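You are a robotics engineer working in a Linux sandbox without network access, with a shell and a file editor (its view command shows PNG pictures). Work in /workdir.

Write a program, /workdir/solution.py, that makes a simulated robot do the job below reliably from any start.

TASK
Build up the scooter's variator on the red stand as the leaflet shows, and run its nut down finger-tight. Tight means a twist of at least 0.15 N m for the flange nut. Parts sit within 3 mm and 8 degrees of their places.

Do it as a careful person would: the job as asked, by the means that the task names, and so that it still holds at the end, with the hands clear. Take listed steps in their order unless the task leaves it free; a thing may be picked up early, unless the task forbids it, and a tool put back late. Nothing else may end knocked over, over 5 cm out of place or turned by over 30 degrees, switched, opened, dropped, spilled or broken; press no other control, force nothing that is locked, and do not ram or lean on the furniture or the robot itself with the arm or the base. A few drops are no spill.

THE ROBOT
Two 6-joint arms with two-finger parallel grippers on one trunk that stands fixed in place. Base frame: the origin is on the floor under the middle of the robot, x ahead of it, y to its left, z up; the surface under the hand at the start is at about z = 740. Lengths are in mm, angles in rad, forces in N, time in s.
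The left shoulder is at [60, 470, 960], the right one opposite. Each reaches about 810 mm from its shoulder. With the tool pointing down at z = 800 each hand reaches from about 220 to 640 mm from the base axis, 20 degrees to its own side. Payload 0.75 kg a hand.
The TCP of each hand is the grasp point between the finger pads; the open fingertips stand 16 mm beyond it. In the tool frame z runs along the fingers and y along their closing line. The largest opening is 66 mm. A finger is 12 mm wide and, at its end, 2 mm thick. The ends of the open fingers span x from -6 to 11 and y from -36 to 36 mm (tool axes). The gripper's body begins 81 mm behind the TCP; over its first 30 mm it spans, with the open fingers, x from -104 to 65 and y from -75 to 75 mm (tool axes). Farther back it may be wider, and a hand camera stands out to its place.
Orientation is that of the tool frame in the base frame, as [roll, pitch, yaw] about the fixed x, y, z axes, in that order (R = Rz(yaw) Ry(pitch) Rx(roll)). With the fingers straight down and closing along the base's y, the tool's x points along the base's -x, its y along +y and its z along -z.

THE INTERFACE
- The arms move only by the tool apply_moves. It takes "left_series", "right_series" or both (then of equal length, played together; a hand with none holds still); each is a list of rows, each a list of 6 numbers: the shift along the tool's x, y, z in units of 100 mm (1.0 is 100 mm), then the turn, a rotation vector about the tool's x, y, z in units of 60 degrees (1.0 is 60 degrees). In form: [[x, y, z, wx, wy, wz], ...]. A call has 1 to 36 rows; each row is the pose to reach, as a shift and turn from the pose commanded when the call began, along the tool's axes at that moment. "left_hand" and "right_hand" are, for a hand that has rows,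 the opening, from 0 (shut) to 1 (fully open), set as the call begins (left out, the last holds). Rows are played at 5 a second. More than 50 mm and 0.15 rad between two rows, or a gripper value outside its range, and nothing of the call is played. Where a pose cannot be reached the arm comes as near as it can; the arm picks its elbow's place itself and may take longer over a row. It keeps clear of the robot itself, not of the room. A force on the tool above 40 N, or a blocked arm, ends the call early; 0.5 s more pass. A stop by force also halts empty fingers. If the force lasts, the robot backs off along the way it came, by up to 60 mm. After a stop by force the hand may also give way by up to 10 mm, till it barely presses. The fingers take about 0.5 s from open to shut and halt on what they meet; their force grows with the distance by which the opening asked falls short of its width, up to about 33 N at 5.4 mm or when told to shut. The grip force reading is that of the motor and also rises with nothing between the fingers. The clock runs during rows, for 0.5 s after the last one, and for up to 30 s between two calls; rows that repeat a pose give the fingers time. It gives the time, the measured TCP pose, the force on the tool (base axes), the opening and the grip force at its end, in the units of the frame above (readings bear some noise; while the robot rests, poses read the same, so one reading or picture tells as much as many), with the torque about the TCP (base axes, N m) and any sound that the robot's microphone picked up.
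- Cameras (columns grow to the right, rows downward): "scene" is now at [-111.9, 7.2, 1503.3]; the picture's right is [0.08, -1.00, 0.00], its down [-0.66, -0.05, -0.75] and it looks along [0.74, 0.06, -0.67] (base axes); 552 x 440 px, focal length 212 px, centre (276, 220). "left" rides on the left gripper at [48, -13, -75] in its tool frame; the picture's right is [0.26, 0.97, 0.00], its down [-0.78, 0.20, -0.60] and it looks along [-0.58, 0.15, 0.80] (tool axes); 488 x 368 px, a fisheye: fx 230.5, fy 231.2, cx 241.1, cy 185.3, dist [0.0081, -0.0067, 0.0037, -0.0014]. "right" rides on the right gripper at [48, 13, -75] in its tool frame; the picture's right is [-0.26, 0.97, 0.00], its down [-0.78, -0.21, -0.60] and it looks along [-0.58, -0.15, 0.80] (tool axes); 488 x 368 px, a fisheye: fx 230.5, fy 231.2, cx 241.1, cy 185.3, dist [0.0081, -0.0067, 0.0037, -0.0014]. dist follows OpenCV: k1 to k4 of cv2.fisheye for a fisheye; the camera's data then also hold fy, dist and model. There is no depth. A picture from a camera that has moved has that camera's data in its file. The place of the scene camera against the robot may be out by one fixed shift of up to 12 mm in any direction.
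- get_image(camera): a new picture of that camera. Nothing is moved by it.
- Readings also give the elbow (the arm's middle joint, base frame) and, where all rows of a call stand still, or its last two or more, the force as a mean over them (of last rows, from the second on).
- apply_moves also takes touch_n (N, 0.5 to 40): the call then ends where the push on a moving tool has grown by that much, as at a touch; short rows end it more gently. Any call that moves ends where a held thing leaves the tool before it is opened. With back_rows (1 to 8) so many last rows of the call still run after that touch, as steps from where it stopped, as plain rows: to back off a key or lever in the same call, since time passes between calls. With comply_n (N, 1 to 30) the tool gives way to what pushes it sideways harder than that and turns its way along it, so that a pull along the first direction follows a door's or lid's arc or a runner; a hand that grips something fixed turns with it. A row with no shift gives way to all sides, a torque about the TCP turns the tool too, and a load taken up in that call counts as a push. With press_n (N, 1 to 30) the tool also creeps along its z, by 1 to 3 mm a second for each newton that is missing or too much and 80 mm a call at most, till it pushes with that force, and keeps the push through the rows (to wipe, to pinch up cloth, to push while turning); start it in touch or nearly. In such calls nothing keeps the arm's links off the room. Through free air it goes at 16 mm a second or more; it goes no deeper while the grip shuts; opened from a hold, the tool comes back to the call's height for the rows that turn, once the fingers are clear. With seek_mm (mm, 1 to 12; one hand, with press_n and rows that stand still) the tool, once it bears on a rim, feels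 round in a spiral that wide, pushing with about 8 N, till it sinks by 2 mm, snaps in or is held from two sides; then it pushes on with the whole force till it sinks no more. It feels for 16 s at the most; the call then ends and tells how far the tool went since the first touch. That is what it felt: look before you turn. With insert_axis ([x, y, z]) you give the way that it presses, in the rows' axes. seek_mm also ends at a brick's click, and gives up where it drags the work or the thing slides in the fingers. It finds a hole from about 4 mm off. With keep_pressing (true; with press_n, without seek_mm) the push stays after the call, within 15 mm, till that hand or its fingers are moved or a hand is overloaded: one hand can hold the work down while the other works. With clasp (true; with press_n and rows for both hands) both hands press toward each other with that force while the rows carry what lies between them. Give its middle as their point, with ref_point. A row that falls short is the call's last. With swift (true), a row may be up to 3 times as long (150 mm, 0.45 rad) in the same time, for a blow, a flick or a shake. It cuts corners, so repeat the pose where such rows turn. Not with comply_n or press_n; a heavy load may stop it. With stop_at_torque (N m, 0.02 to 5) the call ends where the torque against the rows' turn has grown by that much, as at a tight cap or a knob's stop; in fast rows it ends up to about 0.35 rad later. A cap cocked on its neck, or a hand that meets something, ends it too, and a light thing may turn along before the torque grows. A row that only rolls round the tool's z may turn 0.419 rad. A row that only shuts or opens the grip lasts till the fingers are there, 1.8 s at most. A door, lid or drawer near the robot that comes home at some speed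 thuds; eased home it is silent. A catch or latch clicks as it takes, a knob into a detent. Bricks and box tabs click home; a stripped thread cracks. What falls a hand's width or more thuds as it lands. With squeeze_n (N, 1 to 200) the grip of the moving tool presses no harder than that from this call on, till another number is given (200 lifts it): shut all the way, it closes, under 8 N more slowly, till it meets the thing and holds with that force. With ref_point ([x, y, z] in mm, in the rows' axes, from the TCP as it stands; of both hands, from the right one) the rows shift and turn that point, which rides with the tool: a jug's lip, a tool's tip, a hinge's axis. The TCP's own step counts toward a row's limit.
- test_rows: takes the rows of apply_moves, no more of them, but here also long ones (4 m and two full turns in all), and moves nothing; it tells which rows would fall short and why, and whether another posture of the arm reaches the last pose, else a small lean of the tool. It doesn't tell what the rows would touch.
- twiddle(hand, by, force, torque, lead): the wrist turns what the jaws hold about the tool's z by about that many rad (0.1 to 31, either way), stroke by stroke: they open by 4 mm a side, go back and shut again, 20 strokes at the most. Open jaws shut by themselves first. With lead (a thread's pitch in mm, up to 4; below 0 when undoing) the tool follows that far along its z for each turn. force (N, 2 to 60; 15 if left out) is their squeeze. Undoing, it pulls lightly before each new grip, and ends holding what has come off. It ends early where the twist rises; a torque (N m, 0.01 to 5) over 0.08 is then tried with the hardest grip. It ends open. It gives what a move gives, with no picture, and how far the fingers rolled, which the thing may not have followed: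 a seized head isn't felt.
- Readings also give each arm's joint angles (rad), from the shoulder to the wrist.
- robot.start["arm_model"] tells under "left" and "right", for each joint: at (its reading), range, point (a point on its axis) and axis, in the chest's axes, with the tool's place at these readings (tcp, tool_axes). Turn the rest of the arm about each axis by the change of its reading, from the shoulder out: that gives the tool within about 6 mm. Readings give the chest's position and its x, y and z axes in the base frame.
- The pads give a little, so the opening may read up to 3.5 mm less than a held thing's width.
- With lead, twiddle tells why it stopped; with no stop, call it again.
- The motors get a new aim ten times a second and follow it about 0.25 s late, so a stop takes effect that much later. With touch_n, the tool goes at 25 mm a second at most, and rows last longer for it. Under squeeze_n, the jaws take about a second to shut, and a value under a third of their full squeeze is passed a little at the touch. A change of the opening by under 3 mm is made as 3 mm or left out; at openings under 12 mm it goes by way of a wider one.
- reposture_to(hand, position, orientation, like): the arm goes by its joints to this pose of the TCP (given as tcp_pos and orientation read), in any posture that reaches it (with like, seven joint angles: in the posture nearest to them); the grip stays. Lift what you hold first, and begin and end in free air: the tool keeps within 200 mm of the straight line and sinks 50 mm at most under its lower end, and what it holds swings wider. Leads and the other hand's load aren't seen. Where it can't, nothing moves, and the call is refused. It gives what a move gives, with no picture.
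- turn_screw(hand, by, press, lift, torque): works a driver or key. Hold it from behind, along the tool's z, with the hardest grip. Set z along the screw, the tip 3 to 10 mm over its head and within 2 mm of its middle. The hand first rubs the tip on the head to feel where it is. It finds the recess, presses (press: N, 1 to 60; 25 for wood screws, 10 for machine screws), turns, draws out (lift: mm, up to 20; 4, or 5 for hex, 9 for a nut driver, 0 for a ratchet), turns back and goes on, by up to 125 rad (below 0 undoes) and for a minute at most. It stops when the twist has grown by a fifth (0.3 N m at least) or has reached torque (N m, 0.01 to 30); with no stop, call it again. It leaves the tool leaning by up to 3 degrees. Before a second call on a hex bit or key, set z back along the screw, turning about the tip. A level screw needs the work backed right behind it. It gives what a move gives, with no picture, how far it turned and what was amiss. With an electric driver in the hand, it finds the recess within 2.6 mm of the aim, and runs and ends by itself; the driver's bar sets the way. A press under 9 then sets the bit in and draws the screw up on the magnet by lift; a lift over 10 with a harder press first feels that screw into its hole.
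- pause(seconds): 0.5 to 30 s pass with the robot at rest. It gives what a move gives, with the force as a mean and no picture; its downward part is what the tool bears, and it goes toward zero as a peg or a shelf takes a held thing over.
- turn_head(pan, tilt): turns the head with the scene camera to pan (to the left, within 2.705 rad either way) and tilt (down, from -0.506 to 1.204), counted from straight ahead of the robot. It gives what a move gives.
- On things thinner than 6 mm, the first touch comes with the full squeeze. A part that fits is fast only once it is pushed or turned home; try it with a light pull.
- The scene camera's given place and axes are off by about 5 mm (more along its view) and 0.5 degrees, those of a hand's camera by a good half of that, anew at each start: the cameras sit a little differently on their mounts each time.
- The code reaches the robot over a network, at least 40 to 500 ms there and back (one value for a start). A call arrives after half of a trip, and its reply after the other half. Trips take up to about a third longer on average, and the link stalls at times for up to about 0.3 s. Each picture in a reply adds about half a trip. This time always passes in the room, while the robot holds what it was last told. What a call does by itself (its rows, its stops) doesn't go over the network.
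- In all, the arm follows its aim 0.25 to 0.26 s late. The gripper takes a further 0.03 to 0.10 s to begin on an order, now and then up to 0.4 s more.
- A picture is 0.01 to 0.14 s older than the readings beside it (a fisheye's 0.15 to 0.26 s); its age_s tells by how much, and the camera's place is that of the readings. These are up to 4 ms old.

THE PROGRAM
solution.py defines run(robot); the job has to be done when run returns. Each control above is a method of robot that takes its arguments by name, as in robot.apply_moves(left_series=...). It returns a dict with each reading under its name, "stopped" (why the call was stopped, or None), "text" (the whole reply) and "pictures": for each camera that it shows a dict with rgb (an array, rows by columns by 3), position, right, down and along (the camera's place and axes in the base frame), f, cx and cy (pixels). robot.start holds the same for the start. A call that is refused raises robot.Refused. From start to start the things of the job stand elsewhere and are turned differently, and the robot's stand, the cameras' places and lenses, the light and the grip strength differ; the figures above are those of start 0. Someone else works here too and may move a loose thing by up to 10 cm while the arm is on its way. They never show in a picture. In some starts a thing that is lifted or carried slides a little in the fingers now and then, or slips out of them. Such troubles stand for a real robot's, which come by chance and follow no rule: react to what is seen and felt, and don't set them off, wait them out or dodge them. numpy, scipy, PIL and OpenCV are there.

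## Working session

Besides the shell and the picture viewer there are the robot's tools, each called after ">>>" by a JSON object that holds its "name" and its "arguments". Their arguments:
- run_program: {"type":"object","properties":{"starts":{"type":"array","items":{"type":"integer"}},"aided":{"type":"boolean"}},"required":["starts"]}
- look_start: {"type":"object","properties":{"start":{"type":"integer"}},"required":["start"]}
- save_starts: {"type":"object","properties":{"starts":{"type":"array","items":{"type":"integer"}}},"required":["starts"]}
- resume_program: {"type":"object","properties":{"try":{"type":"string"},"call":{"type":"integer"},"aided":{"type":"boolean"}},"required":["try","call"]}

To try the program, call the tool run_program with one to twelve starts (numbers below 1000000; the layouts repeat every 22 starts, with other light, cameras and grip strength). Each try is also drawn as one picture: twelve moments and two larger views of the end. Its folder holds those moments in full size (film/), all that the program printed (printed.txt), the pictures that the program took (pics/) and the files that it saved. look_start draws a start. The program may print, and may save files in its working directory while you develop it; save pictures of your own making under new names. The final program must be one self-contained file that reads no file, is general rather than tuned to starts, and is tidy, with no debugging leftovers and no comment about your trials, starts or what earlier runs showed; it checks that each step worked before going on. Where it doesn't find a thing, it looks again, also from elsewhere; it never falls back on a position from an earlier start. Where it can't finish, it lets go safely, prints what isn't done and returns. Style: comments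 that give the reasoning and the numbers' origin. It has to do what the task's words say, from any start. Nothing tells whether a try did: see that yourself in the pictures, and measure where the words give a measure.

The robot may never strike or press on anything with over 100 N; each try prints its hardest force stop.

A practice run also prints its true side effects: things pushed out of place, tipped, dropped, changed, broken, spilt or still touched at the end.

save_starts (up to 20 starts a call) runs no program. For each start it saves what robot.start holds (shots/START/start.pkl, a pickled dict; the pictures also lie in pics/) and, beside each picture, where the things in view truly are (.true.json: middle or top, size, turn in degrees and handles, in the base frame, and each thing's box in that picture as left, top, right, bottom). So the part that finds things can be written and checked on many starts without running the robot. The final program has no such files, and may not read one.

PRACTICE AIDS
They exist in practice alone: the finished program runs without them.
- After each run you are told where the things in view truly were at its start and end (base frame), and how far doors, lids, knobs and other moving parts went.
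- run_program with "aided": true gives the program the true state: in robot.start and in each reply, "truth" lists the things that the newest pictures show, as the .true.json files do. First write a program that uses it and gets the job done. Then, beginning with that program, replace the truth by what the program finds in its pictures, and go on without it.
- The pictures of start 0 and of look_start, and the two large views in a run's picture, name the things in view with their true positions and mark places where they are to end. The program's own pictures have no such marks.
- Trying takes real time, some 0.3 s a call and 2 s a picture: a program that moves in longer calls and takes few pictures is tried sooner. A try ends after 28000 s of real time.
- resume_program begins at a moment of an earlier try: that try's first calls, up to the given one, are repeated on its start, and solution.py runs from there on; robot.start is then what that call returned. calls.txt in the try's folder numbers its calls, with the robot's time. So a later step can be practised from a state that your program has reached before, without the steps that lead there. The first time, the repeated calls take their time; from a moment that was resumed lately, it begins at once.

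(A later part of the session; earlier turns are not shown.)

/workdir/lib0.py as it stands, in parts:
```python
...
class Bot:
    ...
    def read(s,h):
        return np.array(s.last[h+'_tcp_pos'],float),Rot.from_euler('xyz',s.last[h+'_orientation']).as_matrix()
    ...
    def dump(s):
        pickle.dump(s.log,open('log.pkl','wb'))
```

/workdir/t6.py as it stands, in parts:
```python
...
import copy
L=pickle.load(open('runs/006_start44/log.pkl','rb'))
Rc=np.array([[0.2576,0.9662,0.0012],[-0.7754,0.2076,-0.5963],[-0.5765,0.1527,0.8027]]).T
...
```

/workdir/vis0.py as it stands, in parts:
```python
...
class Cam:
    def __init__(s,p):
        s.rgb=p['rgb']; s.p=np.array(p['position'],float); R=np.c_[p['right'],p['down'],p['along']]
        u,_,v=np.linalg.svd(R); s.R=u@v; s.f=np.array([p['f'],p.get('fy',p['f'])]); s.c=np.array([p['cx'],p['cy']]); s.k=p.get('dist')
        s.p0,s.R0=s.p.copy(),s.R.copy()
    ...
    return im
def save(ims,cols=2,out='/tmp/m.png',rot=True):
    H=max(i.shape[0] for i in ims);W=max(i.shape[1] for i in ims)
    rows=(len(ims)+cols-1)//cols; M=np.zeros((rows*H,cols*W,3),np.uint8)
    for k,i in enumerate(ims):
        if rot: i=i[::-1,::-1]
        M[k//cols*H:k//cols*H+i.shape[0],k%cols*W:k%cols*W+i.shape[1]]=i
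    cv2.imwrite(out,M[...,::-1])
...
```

```bash
mkdir -p /workdir/src; cd /workdir; cat > src/a_base.py <<'E'
import itertools

import cv2
import numpy as np
from scipy import ndimage
from scipy.optimize import least_squares
from scipy.spatial import ConvexHull
from scipy.spatial.transform import Rotation

PI = np.pi
DEG = PI / 180
UP = np.array([0.0, 0.0, 1.0])
HANDS = ("left", "right")
TABLE = 740.0  # height of the bench, from the task


# ---------------------------------------------------------------- poses (4 x 4, mm)

def unit(v):
    v = np.asarray(v, float)
    return v / (np.linalg.norm(v, axis=-1, keepdims=True) + 1e-12)


def wrap(angle, period=2 * PI):
    return (angle + period / 2) % period - period / 2


def pose(p=(0, 0, 0), R=None):
    T = np.eye(4)
    T[:3, 3] = p
    if R is not None:
        T[:3, :3] = R
    return T


def shift(x=0.0, y=0.0, z=0.0):
    return pose((x, y, z))


def turn(vector):
    return pose(R=Rotation.from_rotvec(np.array(vector, float)).as_matrix())


def rx(a):
    c, s = np.cos(a), np.sin(a)
    return np.array([[1, 0, 0, 0], [0, c, -s, 0], [0, s, c, 0], [0, 0, 0, 1.0]])


def ry(a):
    c, s = np.cos(a), np.sin(a)
    return np.array([[c, 0, s, 0], [0, 1, 0, 0], [-s, 0, c, 0], [0, 0, 0, 1.0]])


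def rz(a):
    c, s = np.cos(a), np.sin(a)
    return np.array([[c, -s, 0, 0], [s, c, 0, 0], [0, 0, 1, 0], [0, 0, 0, 1.0]])


def inv(T):
    return pose(-T[:3, :3].T @ T[:3, 3], T[:3, :3].T)


def carry(T, points):
    return np.asarray(points, float) @ T[:3, :3].T + T[:3, 3]


def nudge(T, d):
    """T shifted by d[:3] and turned about its own origin by d[3:], both in the outer frame."""
    return pose(T[:3, 3] + d[:3], turn(d[3:])[:3, :3] @ T[:3, :3])


def gap(A, B):
    """The d for which nudge(B, d) is A."""
    return np.r_[A[:3, 3] - B[:3, 3], Rotation.from_matrix(A[:3, :3] @ B[:3, :3].T).as_rotvec()]


def heading(v):
    return np.arctan2(v[1], v[0])


def norm(v):
    return float(np.linalg.norm(v))
E
cat > src/b_shape.py <<'E'


# ---------------------------------------------------------------- solid models

class Shape:
    """A union of convex blocks and of tubes round z, with points along the edges that show."""

    def __init__(self, spacing):
        self.spacing = spacing
        self.blocks, self.tubes, self.outlines = [], [], []
        self.corners = np.zeros((0, 3))
        self.points, self.tangents = np.zeros((0, 3)), np.zeros((0, 3))

    def block(self, corners, T=np.eye(4)):
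        corners = carry(T, corners)
        self.blocks.append(np.unique(ConvexHull(corners).equations.round(6), axis=0))
        self.corners = np.r_[self.corners, corners]

    def box(self, xs, ys, zs, T=np.eye(4)):
        self.block(list(itertools.product(xs, ys, zs)), T)

    def tube(self, r_in, r_out, z0, z1, outline=None):
        """outline: the stretch of z over which the tube's side shows against what is behind."""
        self.tubes.append((r_in, r_out, z0, z1))
        self.corners = np.r_[self.corners, ring(r_out, z0, 16), ring(r_out, z1, 16)]
        if outline:
            self.outlines.append((r_out, *outline))

    def line(self, *path, T=np.eye(4)):
        path = carry(T, path)
        for a, b in zip(path[:-1], path[1:]):
            n = max(1, round(norm(b - a) / self.spacing))
            self.points = np.r_[self.points, a + np.outer((np.arange(n) + 0.5) / n, b - a)]
            self.tangents = np.r_[self.tangents, np.tile(unit(b - a), (n, 1))]

    def circle(self, r, z):
        points = ring(r, z, max(8, round(2 * PI * r / self.spacing)))
        self.points = np.r_[self.points, points]
        self.tangents = np.r_[self.tangents, unit(np.cross(UP, points))]

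    def reach(self, eye, rays):
        """How far each ray from eye runs before it meets the solid (inf for a miss)."""
        near = np.full(len(rays), np.inf)
        for planes in self.blocks:
            slope = planes[:, :3] @ rays.T + 1e-12
            t = -(planes[:, :3] @ eye + planes[:, 3])[:, None] / slope
            enter = np.where(slope < 0, t, 0).max(0)
            leave = np.where(slope > 0, t, np.inf).min(0)
            near = np.where(enter < leave, np.minimum(near, enter), near)
        a = rays[:, 0] ** 2 + rays[:, 1] ** 2 + 1e-12
        mid = -(rays[:, :2] @ eye[:2]) / a
        miss = eye[0] ** 2 + eye[1] ** 2 - a * mid ** 2
        for r_in, r_out, z0, z1 in self.tubes:
            t0, t1 = (z0 - eye[2]) / (rays[:, 2] + 1e-12), (z1 - eye[2]) / (rays[:, 2] + 1e-12)
            outer = np.sqrt(np.maximum(r_out ** 2 - miss, 0) / a)
            inner = np.sqrt(np.maximum(r_in ** 2 - miss, 0) / a)
            enter = np.maximum(np.minimum(t0, t1), mid - outer)
            leave = np.minimum(np.maximum(t0, t1), mid + outer)
            enter = np.where(np.abs(enter - mid) < inner, mid + inner, enter)
            near = np.where((enter < leave) & (enter > 0), np.minimum(near, enter), near)
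        return near

    def edges(self, eye):
        """Edge points and their directions, with the tubes' outlines as seen from eye."""
        points, tangents = [self.points], [self.tangents]
        for r, z0, z1 in self.outlines:
            if norm(eye[:2]) > 1.3 * r:
                zs = np.linspace(z0, z1, max(2, round((z1 - z0) / self.spacing)))
                for side in (-1, 1):
                    a = heading(eye) + side * np.arccos(r / norm(eye[:2]))
                    points.append(np.array([r * np.cos(a), r * np.sin(a), 0]) + np.outer(zs, UP))
                    tangents.append(np.tile(UP, (len(zs), 1)))
        return np.concatenate(points), np.concatenate(tangents)


def ring(r, z, n):
    a = np.arange(n) * 2 * PI / n
    return np.c_[r * np.cos(a), r * np.sin(a), np.full(n, z)]
E
cat > src/d_view.py <<'E'


# ---------------------------------------------------------------- pictures

class View:
    """A picture, its camera's pose T, and the solids (shape, pose) known to stand in the way."""

    def __init__(self, picture, T, screens=()):
        self.rgb = np.asarray(picture["rgb"], np.float32)
        self.f = np.array([picture["f"], picture.get("fy", picture["f"])])
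        self.c = np.array([picture["cx"], picture["cy"]])
        self.dist = picture.get("dist")
        self.T, self.screens = T, list(screens)

    @property
    def eye(self):
        return self.T[:3, 3]

    def bend(self, angle):
        k, a2 = self.dist, angle * angle
        return 1 + a2 * (k[0] + a2 * (k[1] + a2 * (k[2] + a2 * k[3])))

    def pixel(self, points):
        c = (np.asarray(points, float) - self.eye) @ self.T[:3, :3]
        if self.dist is None:
            return c[..., :2] / c[..., 2:] * self.f + self.c
        r = np.hypot(c[..., 0], c[..., 1]) + 1e-9
        angle = np.arctan2(r, c[..., 2])
        return c[..., :2] * (angle * self.bend(angle) / r)[..., None] * self.f + self.c

    def ray(self, uv):
        m = (np.asarray(uv, float) - self.c) / self.f
        r = np.linalg.norm(m, axis=-1, keepdims=True) + 1e-9
        angle = np.arctan(r) if self.dist is None else r / self.bend(r / self.bend(r))
        return np.concatenate([m * np.sin(angle) / r, np.cos(angle)], -1) @ self.T[:3, :3].T

    def on_level(self, uv, z):
        d = self.ray(uv)
        return self.eye + d * ((z - self.eye[2]) / np.minimum(d[..., 2:], -1e-3))

    def inside(self, uv, margin=4):
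        """In the frame, and within the fisheye's lit circle (1.08 rad from its axis)."""
        size = np.array(self.rgb.shape[1::-1])
        ok = ((uv >= margin) & (uv <= size - 1 - margin)).all(-1)
        if self.dist is not None:
            ok &= np.linalg.norm(uv - self.c, axis=-1) < 1.08 * self.f[0] - margin
        return ok

    def reach(self, rays, solids):
        near = np.full(len(rays), np.inf)
        for shape, T in solids:
            near = np.minimum(near, shape.reach(carry(inv(T), self.eye), rays @ T[:3, :3]))
        return near

    def sees(self, points, solids=()):
        d = points - self.eye
        length = np.linalg.norm(d, axis=1)
        near = self.reach(d / length[:, None], self.screens + list(solids))
        return (near > length - 0.7) & self.inside(self.pixel(points))

    def edges(self, shape, T):
        """The edge points of a posed shape that show, and their directions, in its own frame."""
        points, tangents = shape.edges(carry(inv(T), self.eye))
        world = carry(T, points)
        keep = np.flatnonzero(self.sees(world, [(shape, T)]))
        # An edge within 2.5 px of something in front of it would be mixed up with that outline.
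        uv, normal = self.across(world[keep], tangents[keep] @ T[:3, :3].T)
        length = np.linalg.norm(world[keep] - self.eye, axis=1)
        free = np.ones(len(keep), bool)
        for side in (-2.5, 2.5):
            free &= self.reach(self.ray(uv + side * normal), self.screens) > length - 2
        return points[keep[free]], tangents[keep[free]]

    def across(self, points, tangents):
        """Pixels of edge points and the unit vectors across the edges there."""
        uv = self.pixel(points)
        along = unit(self.pixel(points + 0.1 * tangents) - uv)
        return uv, np.c_[along[:, 1], -along[:, 0]]

    def steps(self, uv, normal, span):
        """Offsets across each edge, and the colour step per pixel at each offset."""
        offsets = np.arange(-span - 1, span + 1.01, 0.5)
        grid = uv[:, None] + offsets[None, :, None] * normal[:, None]
        along = (normal[:, ::-1] * [1, -1])[:, None]
        colour = sum(sample(self.rgb, grid + k * along) for k in (-0.8, 0, 0.8)) / 3
        step = np.linalg.norm(colour[:, 2:] - colour[:, :-2], axis=-1)
        return offsets[1:-1], step

    def find_edges(self, uv, normal, span):
        """Offset of the likeliest colour step across each edge, and how clear it is (0 to 1)."""
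        offsets, step = self.steps(uv, normal, span)
        a, b, c = step[:, :-2], step[:, 1:-1], step[:, 2:]
        liking = np.sqrt(b) * np.exp(-1.2 * (offsets[1:-1] / span) ** 2) * ((b >= a) & (b > c))
        pick = np.arange(len(uv)), liking.argmax(1)
        a, b, c = a[pick], b[pick], c[pick]
        found = offsets[1:-1][pick[1]] + 0.25 * (a - c) / np.minimum(a - 2 * b + c, -1e-6)
        # The grain alone gives steps of up to about 4 grey levels.
        return found, np.clip((b - 4) / 12, 0, 1) * (liking[pick] > 0)


def sample(image, uv):
    uv = np.asarray(uv, np.float32)
    if uv.size == 0:
        return np.zeros(uv.shape[:-1] + image.shape[2:], np.float32)
    grid = uv.reshape(len(uv), -1, 2)
    out = cv2.remap(image, grid, None, cv2.INTER_CUBIC, borderMode=cv2.BORDER_REPLICATE)
    return out.reshape(uv.shape[:-1] + image.shape[2:])


def spread(mm, degrees, T=np.eye(4)):
    """Information matrix of a pose known to so many mm and degrees along the axes of T."""
    sigma = np.r_[np.broadcast_to(mm, 3), np.broadcast_to(degrees, 3) * DEG]
    axes = np.kron(np.eye(2), T[:3, :3])
    return axes @ np.diag(sigma ** -2.0) @ axes.T


class Fit:
    """A fitted pose T, the information that the pictures gave on it, and how well they agree."""

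    def __init__(self, T, information, agree, count):
        self.T, self.information, self.agree, self.count = T, information, agree, count


def fit_edges(views, shape, T, prior, spans=(6, 4, 3, 2, 2), expected=None):
    """Pull a shape's edges onto the colour steps near them, held back by a prior on its pose."""
    expected = T if expected is None else expected
    for i, span in enumerate(spans):
        if i % 2 == 0:
            shown = [view.edges(shape, T) for view in views]
        rows, offsets, clear = [], [], []
        for view, (points, tangents) in zip(views, shown):
            world = carry(T, points)
            uv, normal = view.across(world, tangents @ T[:3, :3].T)
            offset, weight = view.find_edges(uv, normal, span)
            push = np.stack([((view.pixel(world + 0.1 * e) - uv) * normal).sum(1) / 0.1
                             for e in np.eye(3)], 1)
            rows.append(np.c_[push, np.cross(world - T[:3, 3], push)])
            offsets.append(offset)
            clear.append(weight)
        J, offset, clear = map(np.concatenate, (rows, offsets, clear))
        d, scale = np.zeros(6), 0.2 * span + 0.1
        for _ in range(4):
            # Neighbouring edge points err alike, so each counts as good to 0.7 px only.
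            weight = clear / (1 + ((offset - J @ d) / scale) ** 2) ** 2 / 0.7 ** 2
            information = J.T @ (J * weight[:, None])
            d = np.linalg.solve(information + prior, J.T @ (weight * offset) + prior @ gap(expected, T))
        T = nudge(T, d)
    agree = (clear * (np.abs(offset - J @ d) < 0.8)).sum() / max(len(offset), 1)
    return Fit(T, information, agree, len(offset))
E
cat > dev.py <<'E'
import glob,pickle,json,sys,time
for f in sorted(glob.glob('/workdir/src/*.py')): exec(compile(open(f).read(),f,'exec'))
np.set_printoptions(suppress=True,linewidth=200,precision=2)
def camT(p):
    u,_,v=np.linalg.svd(np.c_[p['right'],p['down'],p['along']]); return pose(p['position'],u@v)
def overlay(view,items,scale=2,box=None,gain=1.0):
    im=cv2.resize(np.clip(view.rgb*gain,0,255).astype(np.uint8),None,fx=scale,fy=scale,interpolation=cv2.INTER_CUBIC)
    for k,(shape,T) in enumerate(items):
        pts,_=view.edges(shape,T)
        for uv in (view.pixel(carry(T,pts))+0.5)*scale-0.5:
            cv2.circle(im,(int(uv[0]*16),int(uv[1]*16)),10,[(255,0,255),(255,0,0),(0,0,255),(0,255,255)][k%4],-1,cv2.LINE_AA,4)
    if box is not None:
        c,r=box; c=(np.array(c)*scale).astype(int); r=int(r*scale)
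        im=cv2.copyMakeBorder(im,2*r,2*r,2*r,2*r,0); c=np.clip(c,-r,[im.shape[1]-3*r-2*r+r,im.shape[0]-3*r-2*r+r])+2*r; im=im[c[1]-r:c[1]+r,c[0]-r:c[0]+r]
    return im
def save(ims,cols=2,out='/tmp/m.png',rot=True,labels=None):
    H=max(i.shape[0] for i in ims);W=max(i.shape[1] for i in ims)
    rows=(len(ims)+cols-1)//cols; M=np.zeros((rows*H,cols*W,3),np.uint8)
    for k,i in enumerate(ims):
        i=np.ascontiguousarray(i[::-1,::-1] if rot else i)
        if labels is not None: cv2.putText(i,str(labels[k]),(3,12),0,0.42,(255,255,255),1,cv2.LINE_AA)
        M[k//cols*H:k//cols*H+i.shape[0],k%cols*W:k%cols*W+i.shape[1]]=i
    cv2.imwrite(out,M[...,::-1])
def refine(make,params,obs,free,spans=(4,3,2,2,1.5),prior=None,psig=2.0):
    """obs: list of [views, T]; params dict -> jointly refined with the poses. make(params, spacing-frozen)"""
    names=list(free); p0=dict(params)
    prior=spread(20,10) if prior is None else prior
    T0=[o[1].copy() for o in obs]
    for span in spans:
        sh=make(params); alt=[]
        for n in names:
            for eps in (0.01,-0.01):
                q=dict(params); q[n]+=eps; s2=make(q)
                if len(s2.points)==len(sh.points): break
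            alt.append((s2,eps))
        N=len(names)+6*len(obs); Js=[];rs=[];ws=[]
        for k,(views,T) in enumerate(obs):
          for v in views:
            eye=carry(inv(T),v.eye); allp,allt=sh.edges(eye); pts,tan=v.edges(sh,T)
            if len(pts)==0: continue
            idx=np.argmin(np.linalg.norm(allp[None]-pts[:,None],axis=2)+np.linalg.norm(allt[None]-tan[:,None],axis=2),1)
            w=carry(T,pts); uv,nr=v.across(w,tan@T[:3,:3].T); off,cl=v.find_edges(uv,nr,span)
            push=np.stack([((v.pixel(w+0.1*e)-uv)*nr).sum(1)/0.1 for e in np.eye(3)],1)
            J=np.zeros((len(pts),N)); J[:,len(names)+6*k:len(names)+6*k+6]=np.c_[push,np.cross(w-T[:3,3],push)]
            for j,(s2,eps) in enumerate(alt):
                e2=s2.edges(eye)[0]
                if len(e2)==len(allp): J[:,j]=(((e2[idx]-pts)/eps@T[:3,:3].T)*push).sum(1)
            Js.append(J);rs.append(off);ws.append(cl)
        J,r,cl=map(np.concatenate,(Js,rs,ws)); P=np.zeros((N,N)); g=np.zeros(N)
        for j,n in enumerate(names): P[j,j]=psig**-2; g[j]=p0[n]-params[n]
        for k,o in enumerate(obs): s=slice(len(names)+6*k,len(names)+6*k+6); P[s,s]=prior[k] if isinstance(prior,list) else prior; g[s]=gap(T0[k],o[1])
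        d=np.zeros(N)
        for _ in range(5):
            w=cl/(1+((r-J@d)/(0.2*span+0.1))**2)**2/0.49; H=J.T@(J*w[:,None])+P; d=np.linalg.solve(H,J.T@(w*r)+P@g)
        params=dict(params)
        for j,n in enumerate(names): params[n]+=d[j]
        for k,o in enumerate(obs): o[1]=nudge(o[1],d[len(names)+6*k:len(names)+6*k+6])
    sd=np.sqrt(np.diag(np.linalg.inv(H)))
    print(', '.join('%s=%.2f(%.2f)'%(n,params[n],sd[j]) for j,n in enumerate(names)),'agree %.2f'%((cl*(abs(r-J@d)<0.8)).mean()))
    return params
E
cat > t7.py <<'E'
from dev import *
CAMR={'left':np.array([[0.2576,0.9662,0.0012],[-0.7754,0.2076,-0.5963],[-0.5765,0.1527,0.8027]]).T}
CAMR['right']=np.array([[-0.2576,0.9662,-0.0012],[-0.7754,-0.2076,-0.5963],[-0.5765,-0.1527,0.8027]]).T
def mount(h):
    u,_,v=np.linalg.svd(CAMR[h]); return pose([48,-13.3 if h=='left' else 13.3,-75],u@v)
g=dict(xn=7,xf=-0.6,zt=15.5,yt=0.3,ybk=1.5,xfb=-21,yb=6.6,xo=18.6,yo=21,xc=19,zb=-56,zc=-38)
def finger(g,w=66):
    s=Shape(2.5)
    yin=lambda z: g['yt']+(g['yb']-g['yt'])*(g['zt']-z)/(g['zt']-g['zb'])
    for side in(1,-1):
        M=shift(0,side*w/2,0)@np.diag([1,side,1,1.])
        tn,tf=(g['xn'],g['yt'],g['zt']),(g['xf'],g['yt'],g['zt']); tno=(g['xn'],g['ybk'],g['zt'])
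        fb=(g['xfb'],g['yb'],g['zb']); oc=(g['xo'],g['yo'],g['zc'])
        s.line(fb,tf,tn,T=M); s.line(tno,oc,T=M)
    return s
obs=[];V=[]
for s in list(range(24))+[44]:
    d=pickle.load(open(f'shots/{s}/start.pkl','rb'))
    for h in HANDS:
        v=View(d['pictures'][h],mount(h)); best=None
        for dy in(-4,0,4):
          for dx in (-3,0,3):
            f=fit_edges([v],finger(g),shift(dx,dy,0),spread(4,0.3),spans=(12,8,6,4,3,2),expected=np.eye(4))
            if best is None or f.agree>best.agree: best=f
        obs.append([[v],best.T]); print(s,h,gap(best.T,np.eye(4))*[1,1,1,57,57,57],round(best.agree,2))
pickle.dump([o[1] for o in obs],open('/tmp/fT.pkl','wb'))
save([overlay(obs[i][0][0],[(finger(g),obs[i][1])],1.5,gain=1.5) for i in (0,1,4,49)])
E
python3 t7.py | tail -20
```

```text
15 left [-1.68 -4.39 13.13  0.13 -0.26 -0.14] 0.61
15 right [-0.18  0.95  3.78 -0.43  0.13  0.47] 0.61
16 left [-2.56  0.74 11.22  0.02 -0.18  0.18] 0.65
16 right [-1.02 -0.1   9.68 -0.24 -0.07  0.  ] 0.71
17 left [-0.22 -1.08  9.98  0.01 -0.03  0.05] 0.63
17 right [-3.48 -4.12 -0.35  0.54  0.02 -0.81] 0.58
18 left [-0.56 -2.72  5.42  0.02 -0.21  0.14] 0.65
18 right [ 0.88 -2.04  8.78 -0.05 -0.13  0.01] 0.62
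19 left [-1.94 -0.02  7.04 -0.09  0.01  0.16] 0.65
19 right [ 0.32 -0.67 13.28 -0.28  0.18  0.2 ] 0.71
20 left [-4.13  3.17 11.43 -0.   -0.18  0.33] 0.69
20 right [ 2.19 -0.83 -1.99  0.35 -0.03 -1.05] 0.57
21 left [1.35 1.88 7.48 0.03 0.1  0.03] 0.66
21 right [-0.77 -0.12  3.27 -0.55  0.22  0.61] 0.61
22 left [-1.5  -1.23 12.4   0.07 -0.09  0.01] 0.67
22 right [ 0.59  0.91  3.05 -0.52  0.08  0.52] 0.61
23 left [-0.28  0.78  4.82  0.06 -0.29 -0.08] 0.6
23 right [-0.6  -1.1  11.01 -0.06  0.02 -0.18] 0.69
44 left [-2.25 -3.4   9.45 -0.05 -0.2   0.17] 0.62
44 right [-4.5   0.48  8.92 -0.08 -0.13  0.06] 0.64
```

View /tmp/m.png

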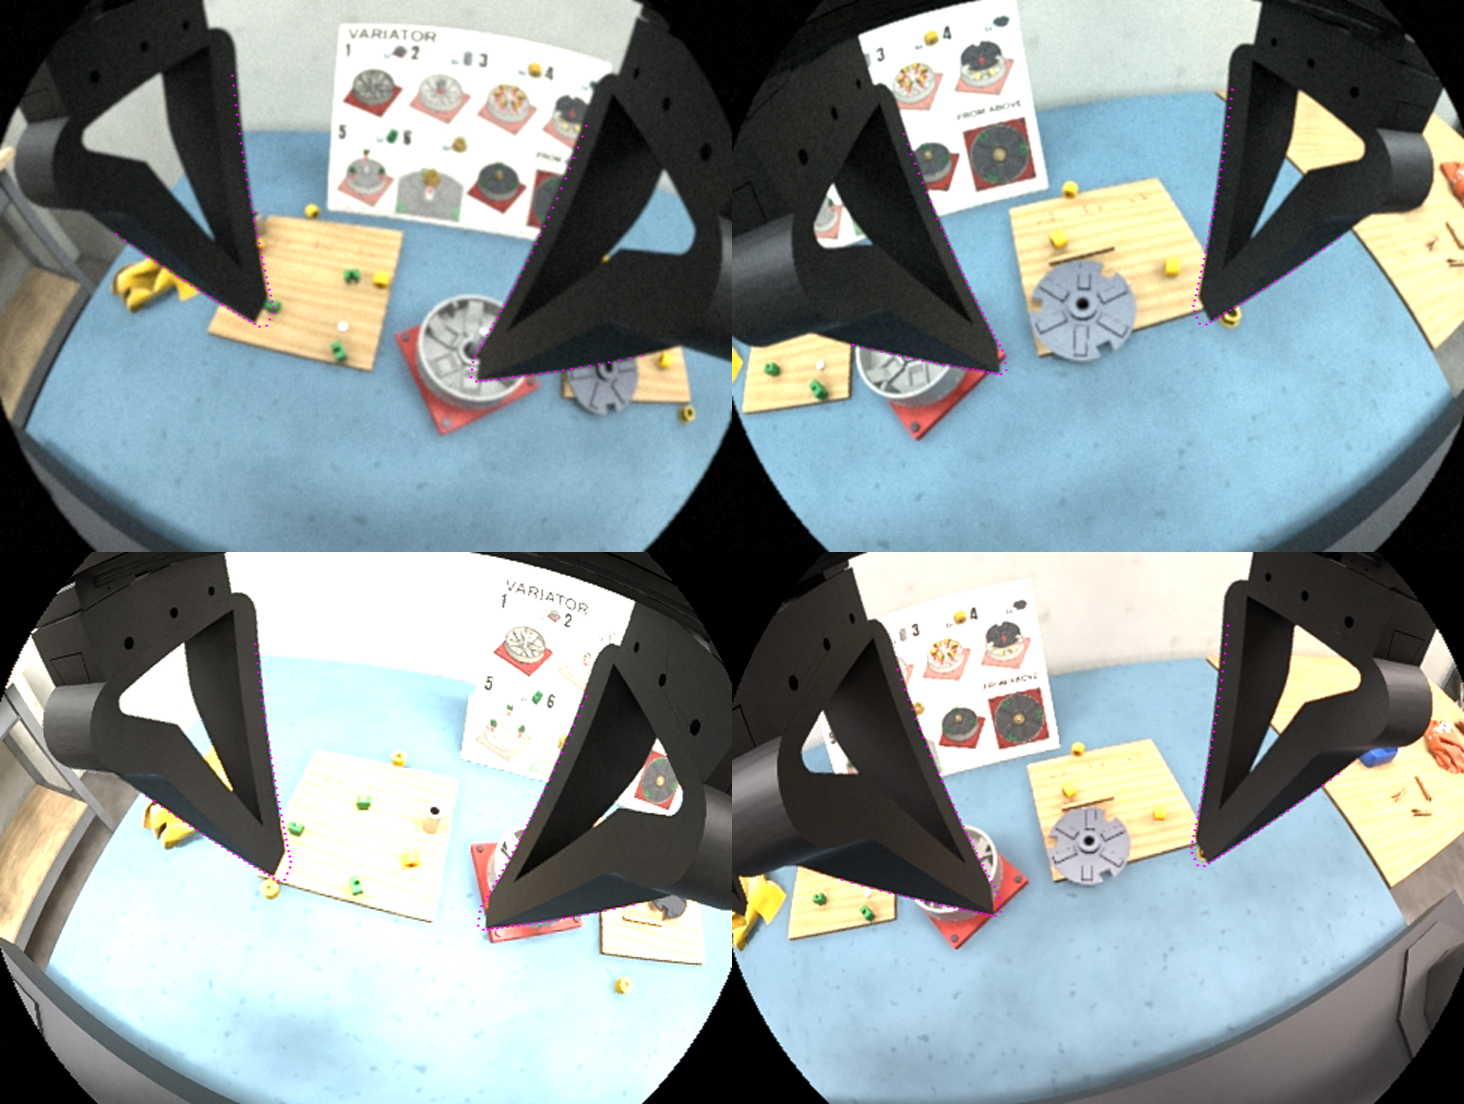

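```bash
cd /workdir; cat > t7.py <<'E'
from dev import *
CAMR={'left':np.array([[0.2576,0.9662,0.0012],[-0.7754,0.2076,-0.5963],[-0.5765,0.1527,0.8027]]).T}
CAMR['right']=np.array([[-0.2576,0.9662,-0.0012],[-0.7754,-0.2076,-0.5963],[-0.5765,-0.1527,0.8027]]).T
def mount(h):
    u,_,v=np.linalg.svd(CAMR[h]); return pose([48,-13.3 if h=='left' else 13.3,-75],u@v)
g=dict(xn=7,xf=-0.6,zt=15.5,yt=0.3,ybk=1.0,xfb=-21,yb=6.6,xo=18.6,yo=21,zb=-52,zc=-36.5,xa=1.3,ya=2,za=-3.5)
def finger(g,w=66):
    s=Shape(2.5)
    for side in(1,-1):
        M=shift(0,side*w/2,0)@np.diag([1,side,1,1.])
        tn,tf=(g['xn'],g['yt'],g['zt']),(g['xf'],g['yt'],g['zt']); tno=(g['xn'],g['ybk'],g['zt'])
        fb=(g['xfb'],g['yb'],g['zb']); oc=(g['xo'],g['yo'],g['zc'])
        s.line(fb,tf,T=M);s.spacing=1;s.line(tf,tn,T=M);s.spacing=2.5; s.line(tno,oc,T=M)
    return s
class SV(View):
    def edges(s,shape,T):
        p,t=View.edges(s,shape,T); k=p[:,1]*s.side>0; return p[k],t[k]
def sv(pic,h,w):
    o=[]
    for side in (1,-1):
        v=SV(pic,shift(0,-side*(w-66)/2,0)@mount(h)); v.side=side; o.append(v)
    return o
L=pickle.load(open('runs/006_start44/log.pkl','rb'))
obs=[[sum([sv(L[i]['pic'],'left',L[i]['read']['left_width']) for i in (1,3,5)],[]),shift(0,-4.2,0)],
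     [sum([sv(L[i]['pic'],'right',L[i]['read']['right_width']) for i in (15,11,12)],[]),shift(-2,0.5,0)]]
g=refine(finger,g,obs,[k for k in g if k not in('zb','zc','xa','ya','za')],spans=(8,6,4,3,2,2,1.5,1.5),prior=spread(2,0.3))
for o in obs: print(gap(o[1],np.eye(4))*[1,1,1,57,57,57])
obs2=[]
for s in list(range(24))+[44]:
    d=pickle.load(open(f'shots/{s}/start.pkl','rb'))
    for h in HANDS:
        v=sv(d['pictures'][h],h,d[h+'_width']); best=None
        for dy in(-4,0,4):
          for dx in (-3,0,3):
            f=fit_edges(v,finger(g),shift(dx,dy,0),spread(4,0.3),spans=(12,8,6,4,3,2),expected=np.eye(4))
            if best is None or f.agree>best.agree: best=f
        obs2.append([v,best.T,best.agree])
D=np.array([gap(o[1],np.eye(4))*[1,1,1,57,57,57] for o in obs2]); print(D.mean(0),D.std(0),np.sort([o[2] for o in obs2]))
g=refine(finger,g,obs+[o[:2] for o in obs2],[k for k in g if k not in('zb','zc','xa','ya','za')],spans=(2,2,1.5,1.5),prior=spread(2,0.3))
print(D[::2].mean(0),D[1::2].mean(0),D.min(0),D.max(0))
save([overlay(o[0][i],[(finger(g),o[1])],1.5,gain=1.5) for o in obs for i in (0,5)])
E
python3 t7.py | tail -20
```

```text
xn=8.54(0.84), xf=-1.17(0.84), zt=14.62(1.11), yt=0.05(0.06), ybk=2.29(0.46), xfb=-24.91(0.94), yb=6.65(0.15), xo=18.99(0.87), yo=24.13(0.61) agree 0.98
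[-1.02 -3.68  0.8   0.11 -0.05  0.17]
[-3.53  0.89  1.13 -0.21  0.13  0.06]
[-0.17 -0.61  1.23  0.02  0.16  0.06] [2.17 2.15 2.89 0.17 0.16 0.16] [0.62 0.97 0.98 0.98 0.98 0.98 0.98 0.98 0.98 0.98 0.98 0.98 0.98 0.99 0.99 0.99 0.99 0.99 0.99 0.99 0.99 0.99 0.99 0.99 0.99 1.   1.   1.   1.   1.   1.   1.   1.   1.   1.   1.   1.   1.   1.
 1.   1.   1.   1.   1.   1.   1.   1.   1.   1.   1.  ]
xn=8.44(0.28), xf=-1.13(0.28), zt=14.52(0.31), yt=0.04(0.05), ybk=2.82(0.27), xfb=-25.00(0.32), yb=6.68(0.08), xo=18.96(0.29), yo=24.21(0.32) agree 0.99
[-0.34 -0.95  0.81  0.14  0.1   0.04] [ 0.01 -0.28  1.64 -0.09  0.22  0.09] [-4.57 -4.66 -5.97 -0.28 -0.11 -0.29] [4.7  4.67 8.18 0.42 0.7  0.42]
```

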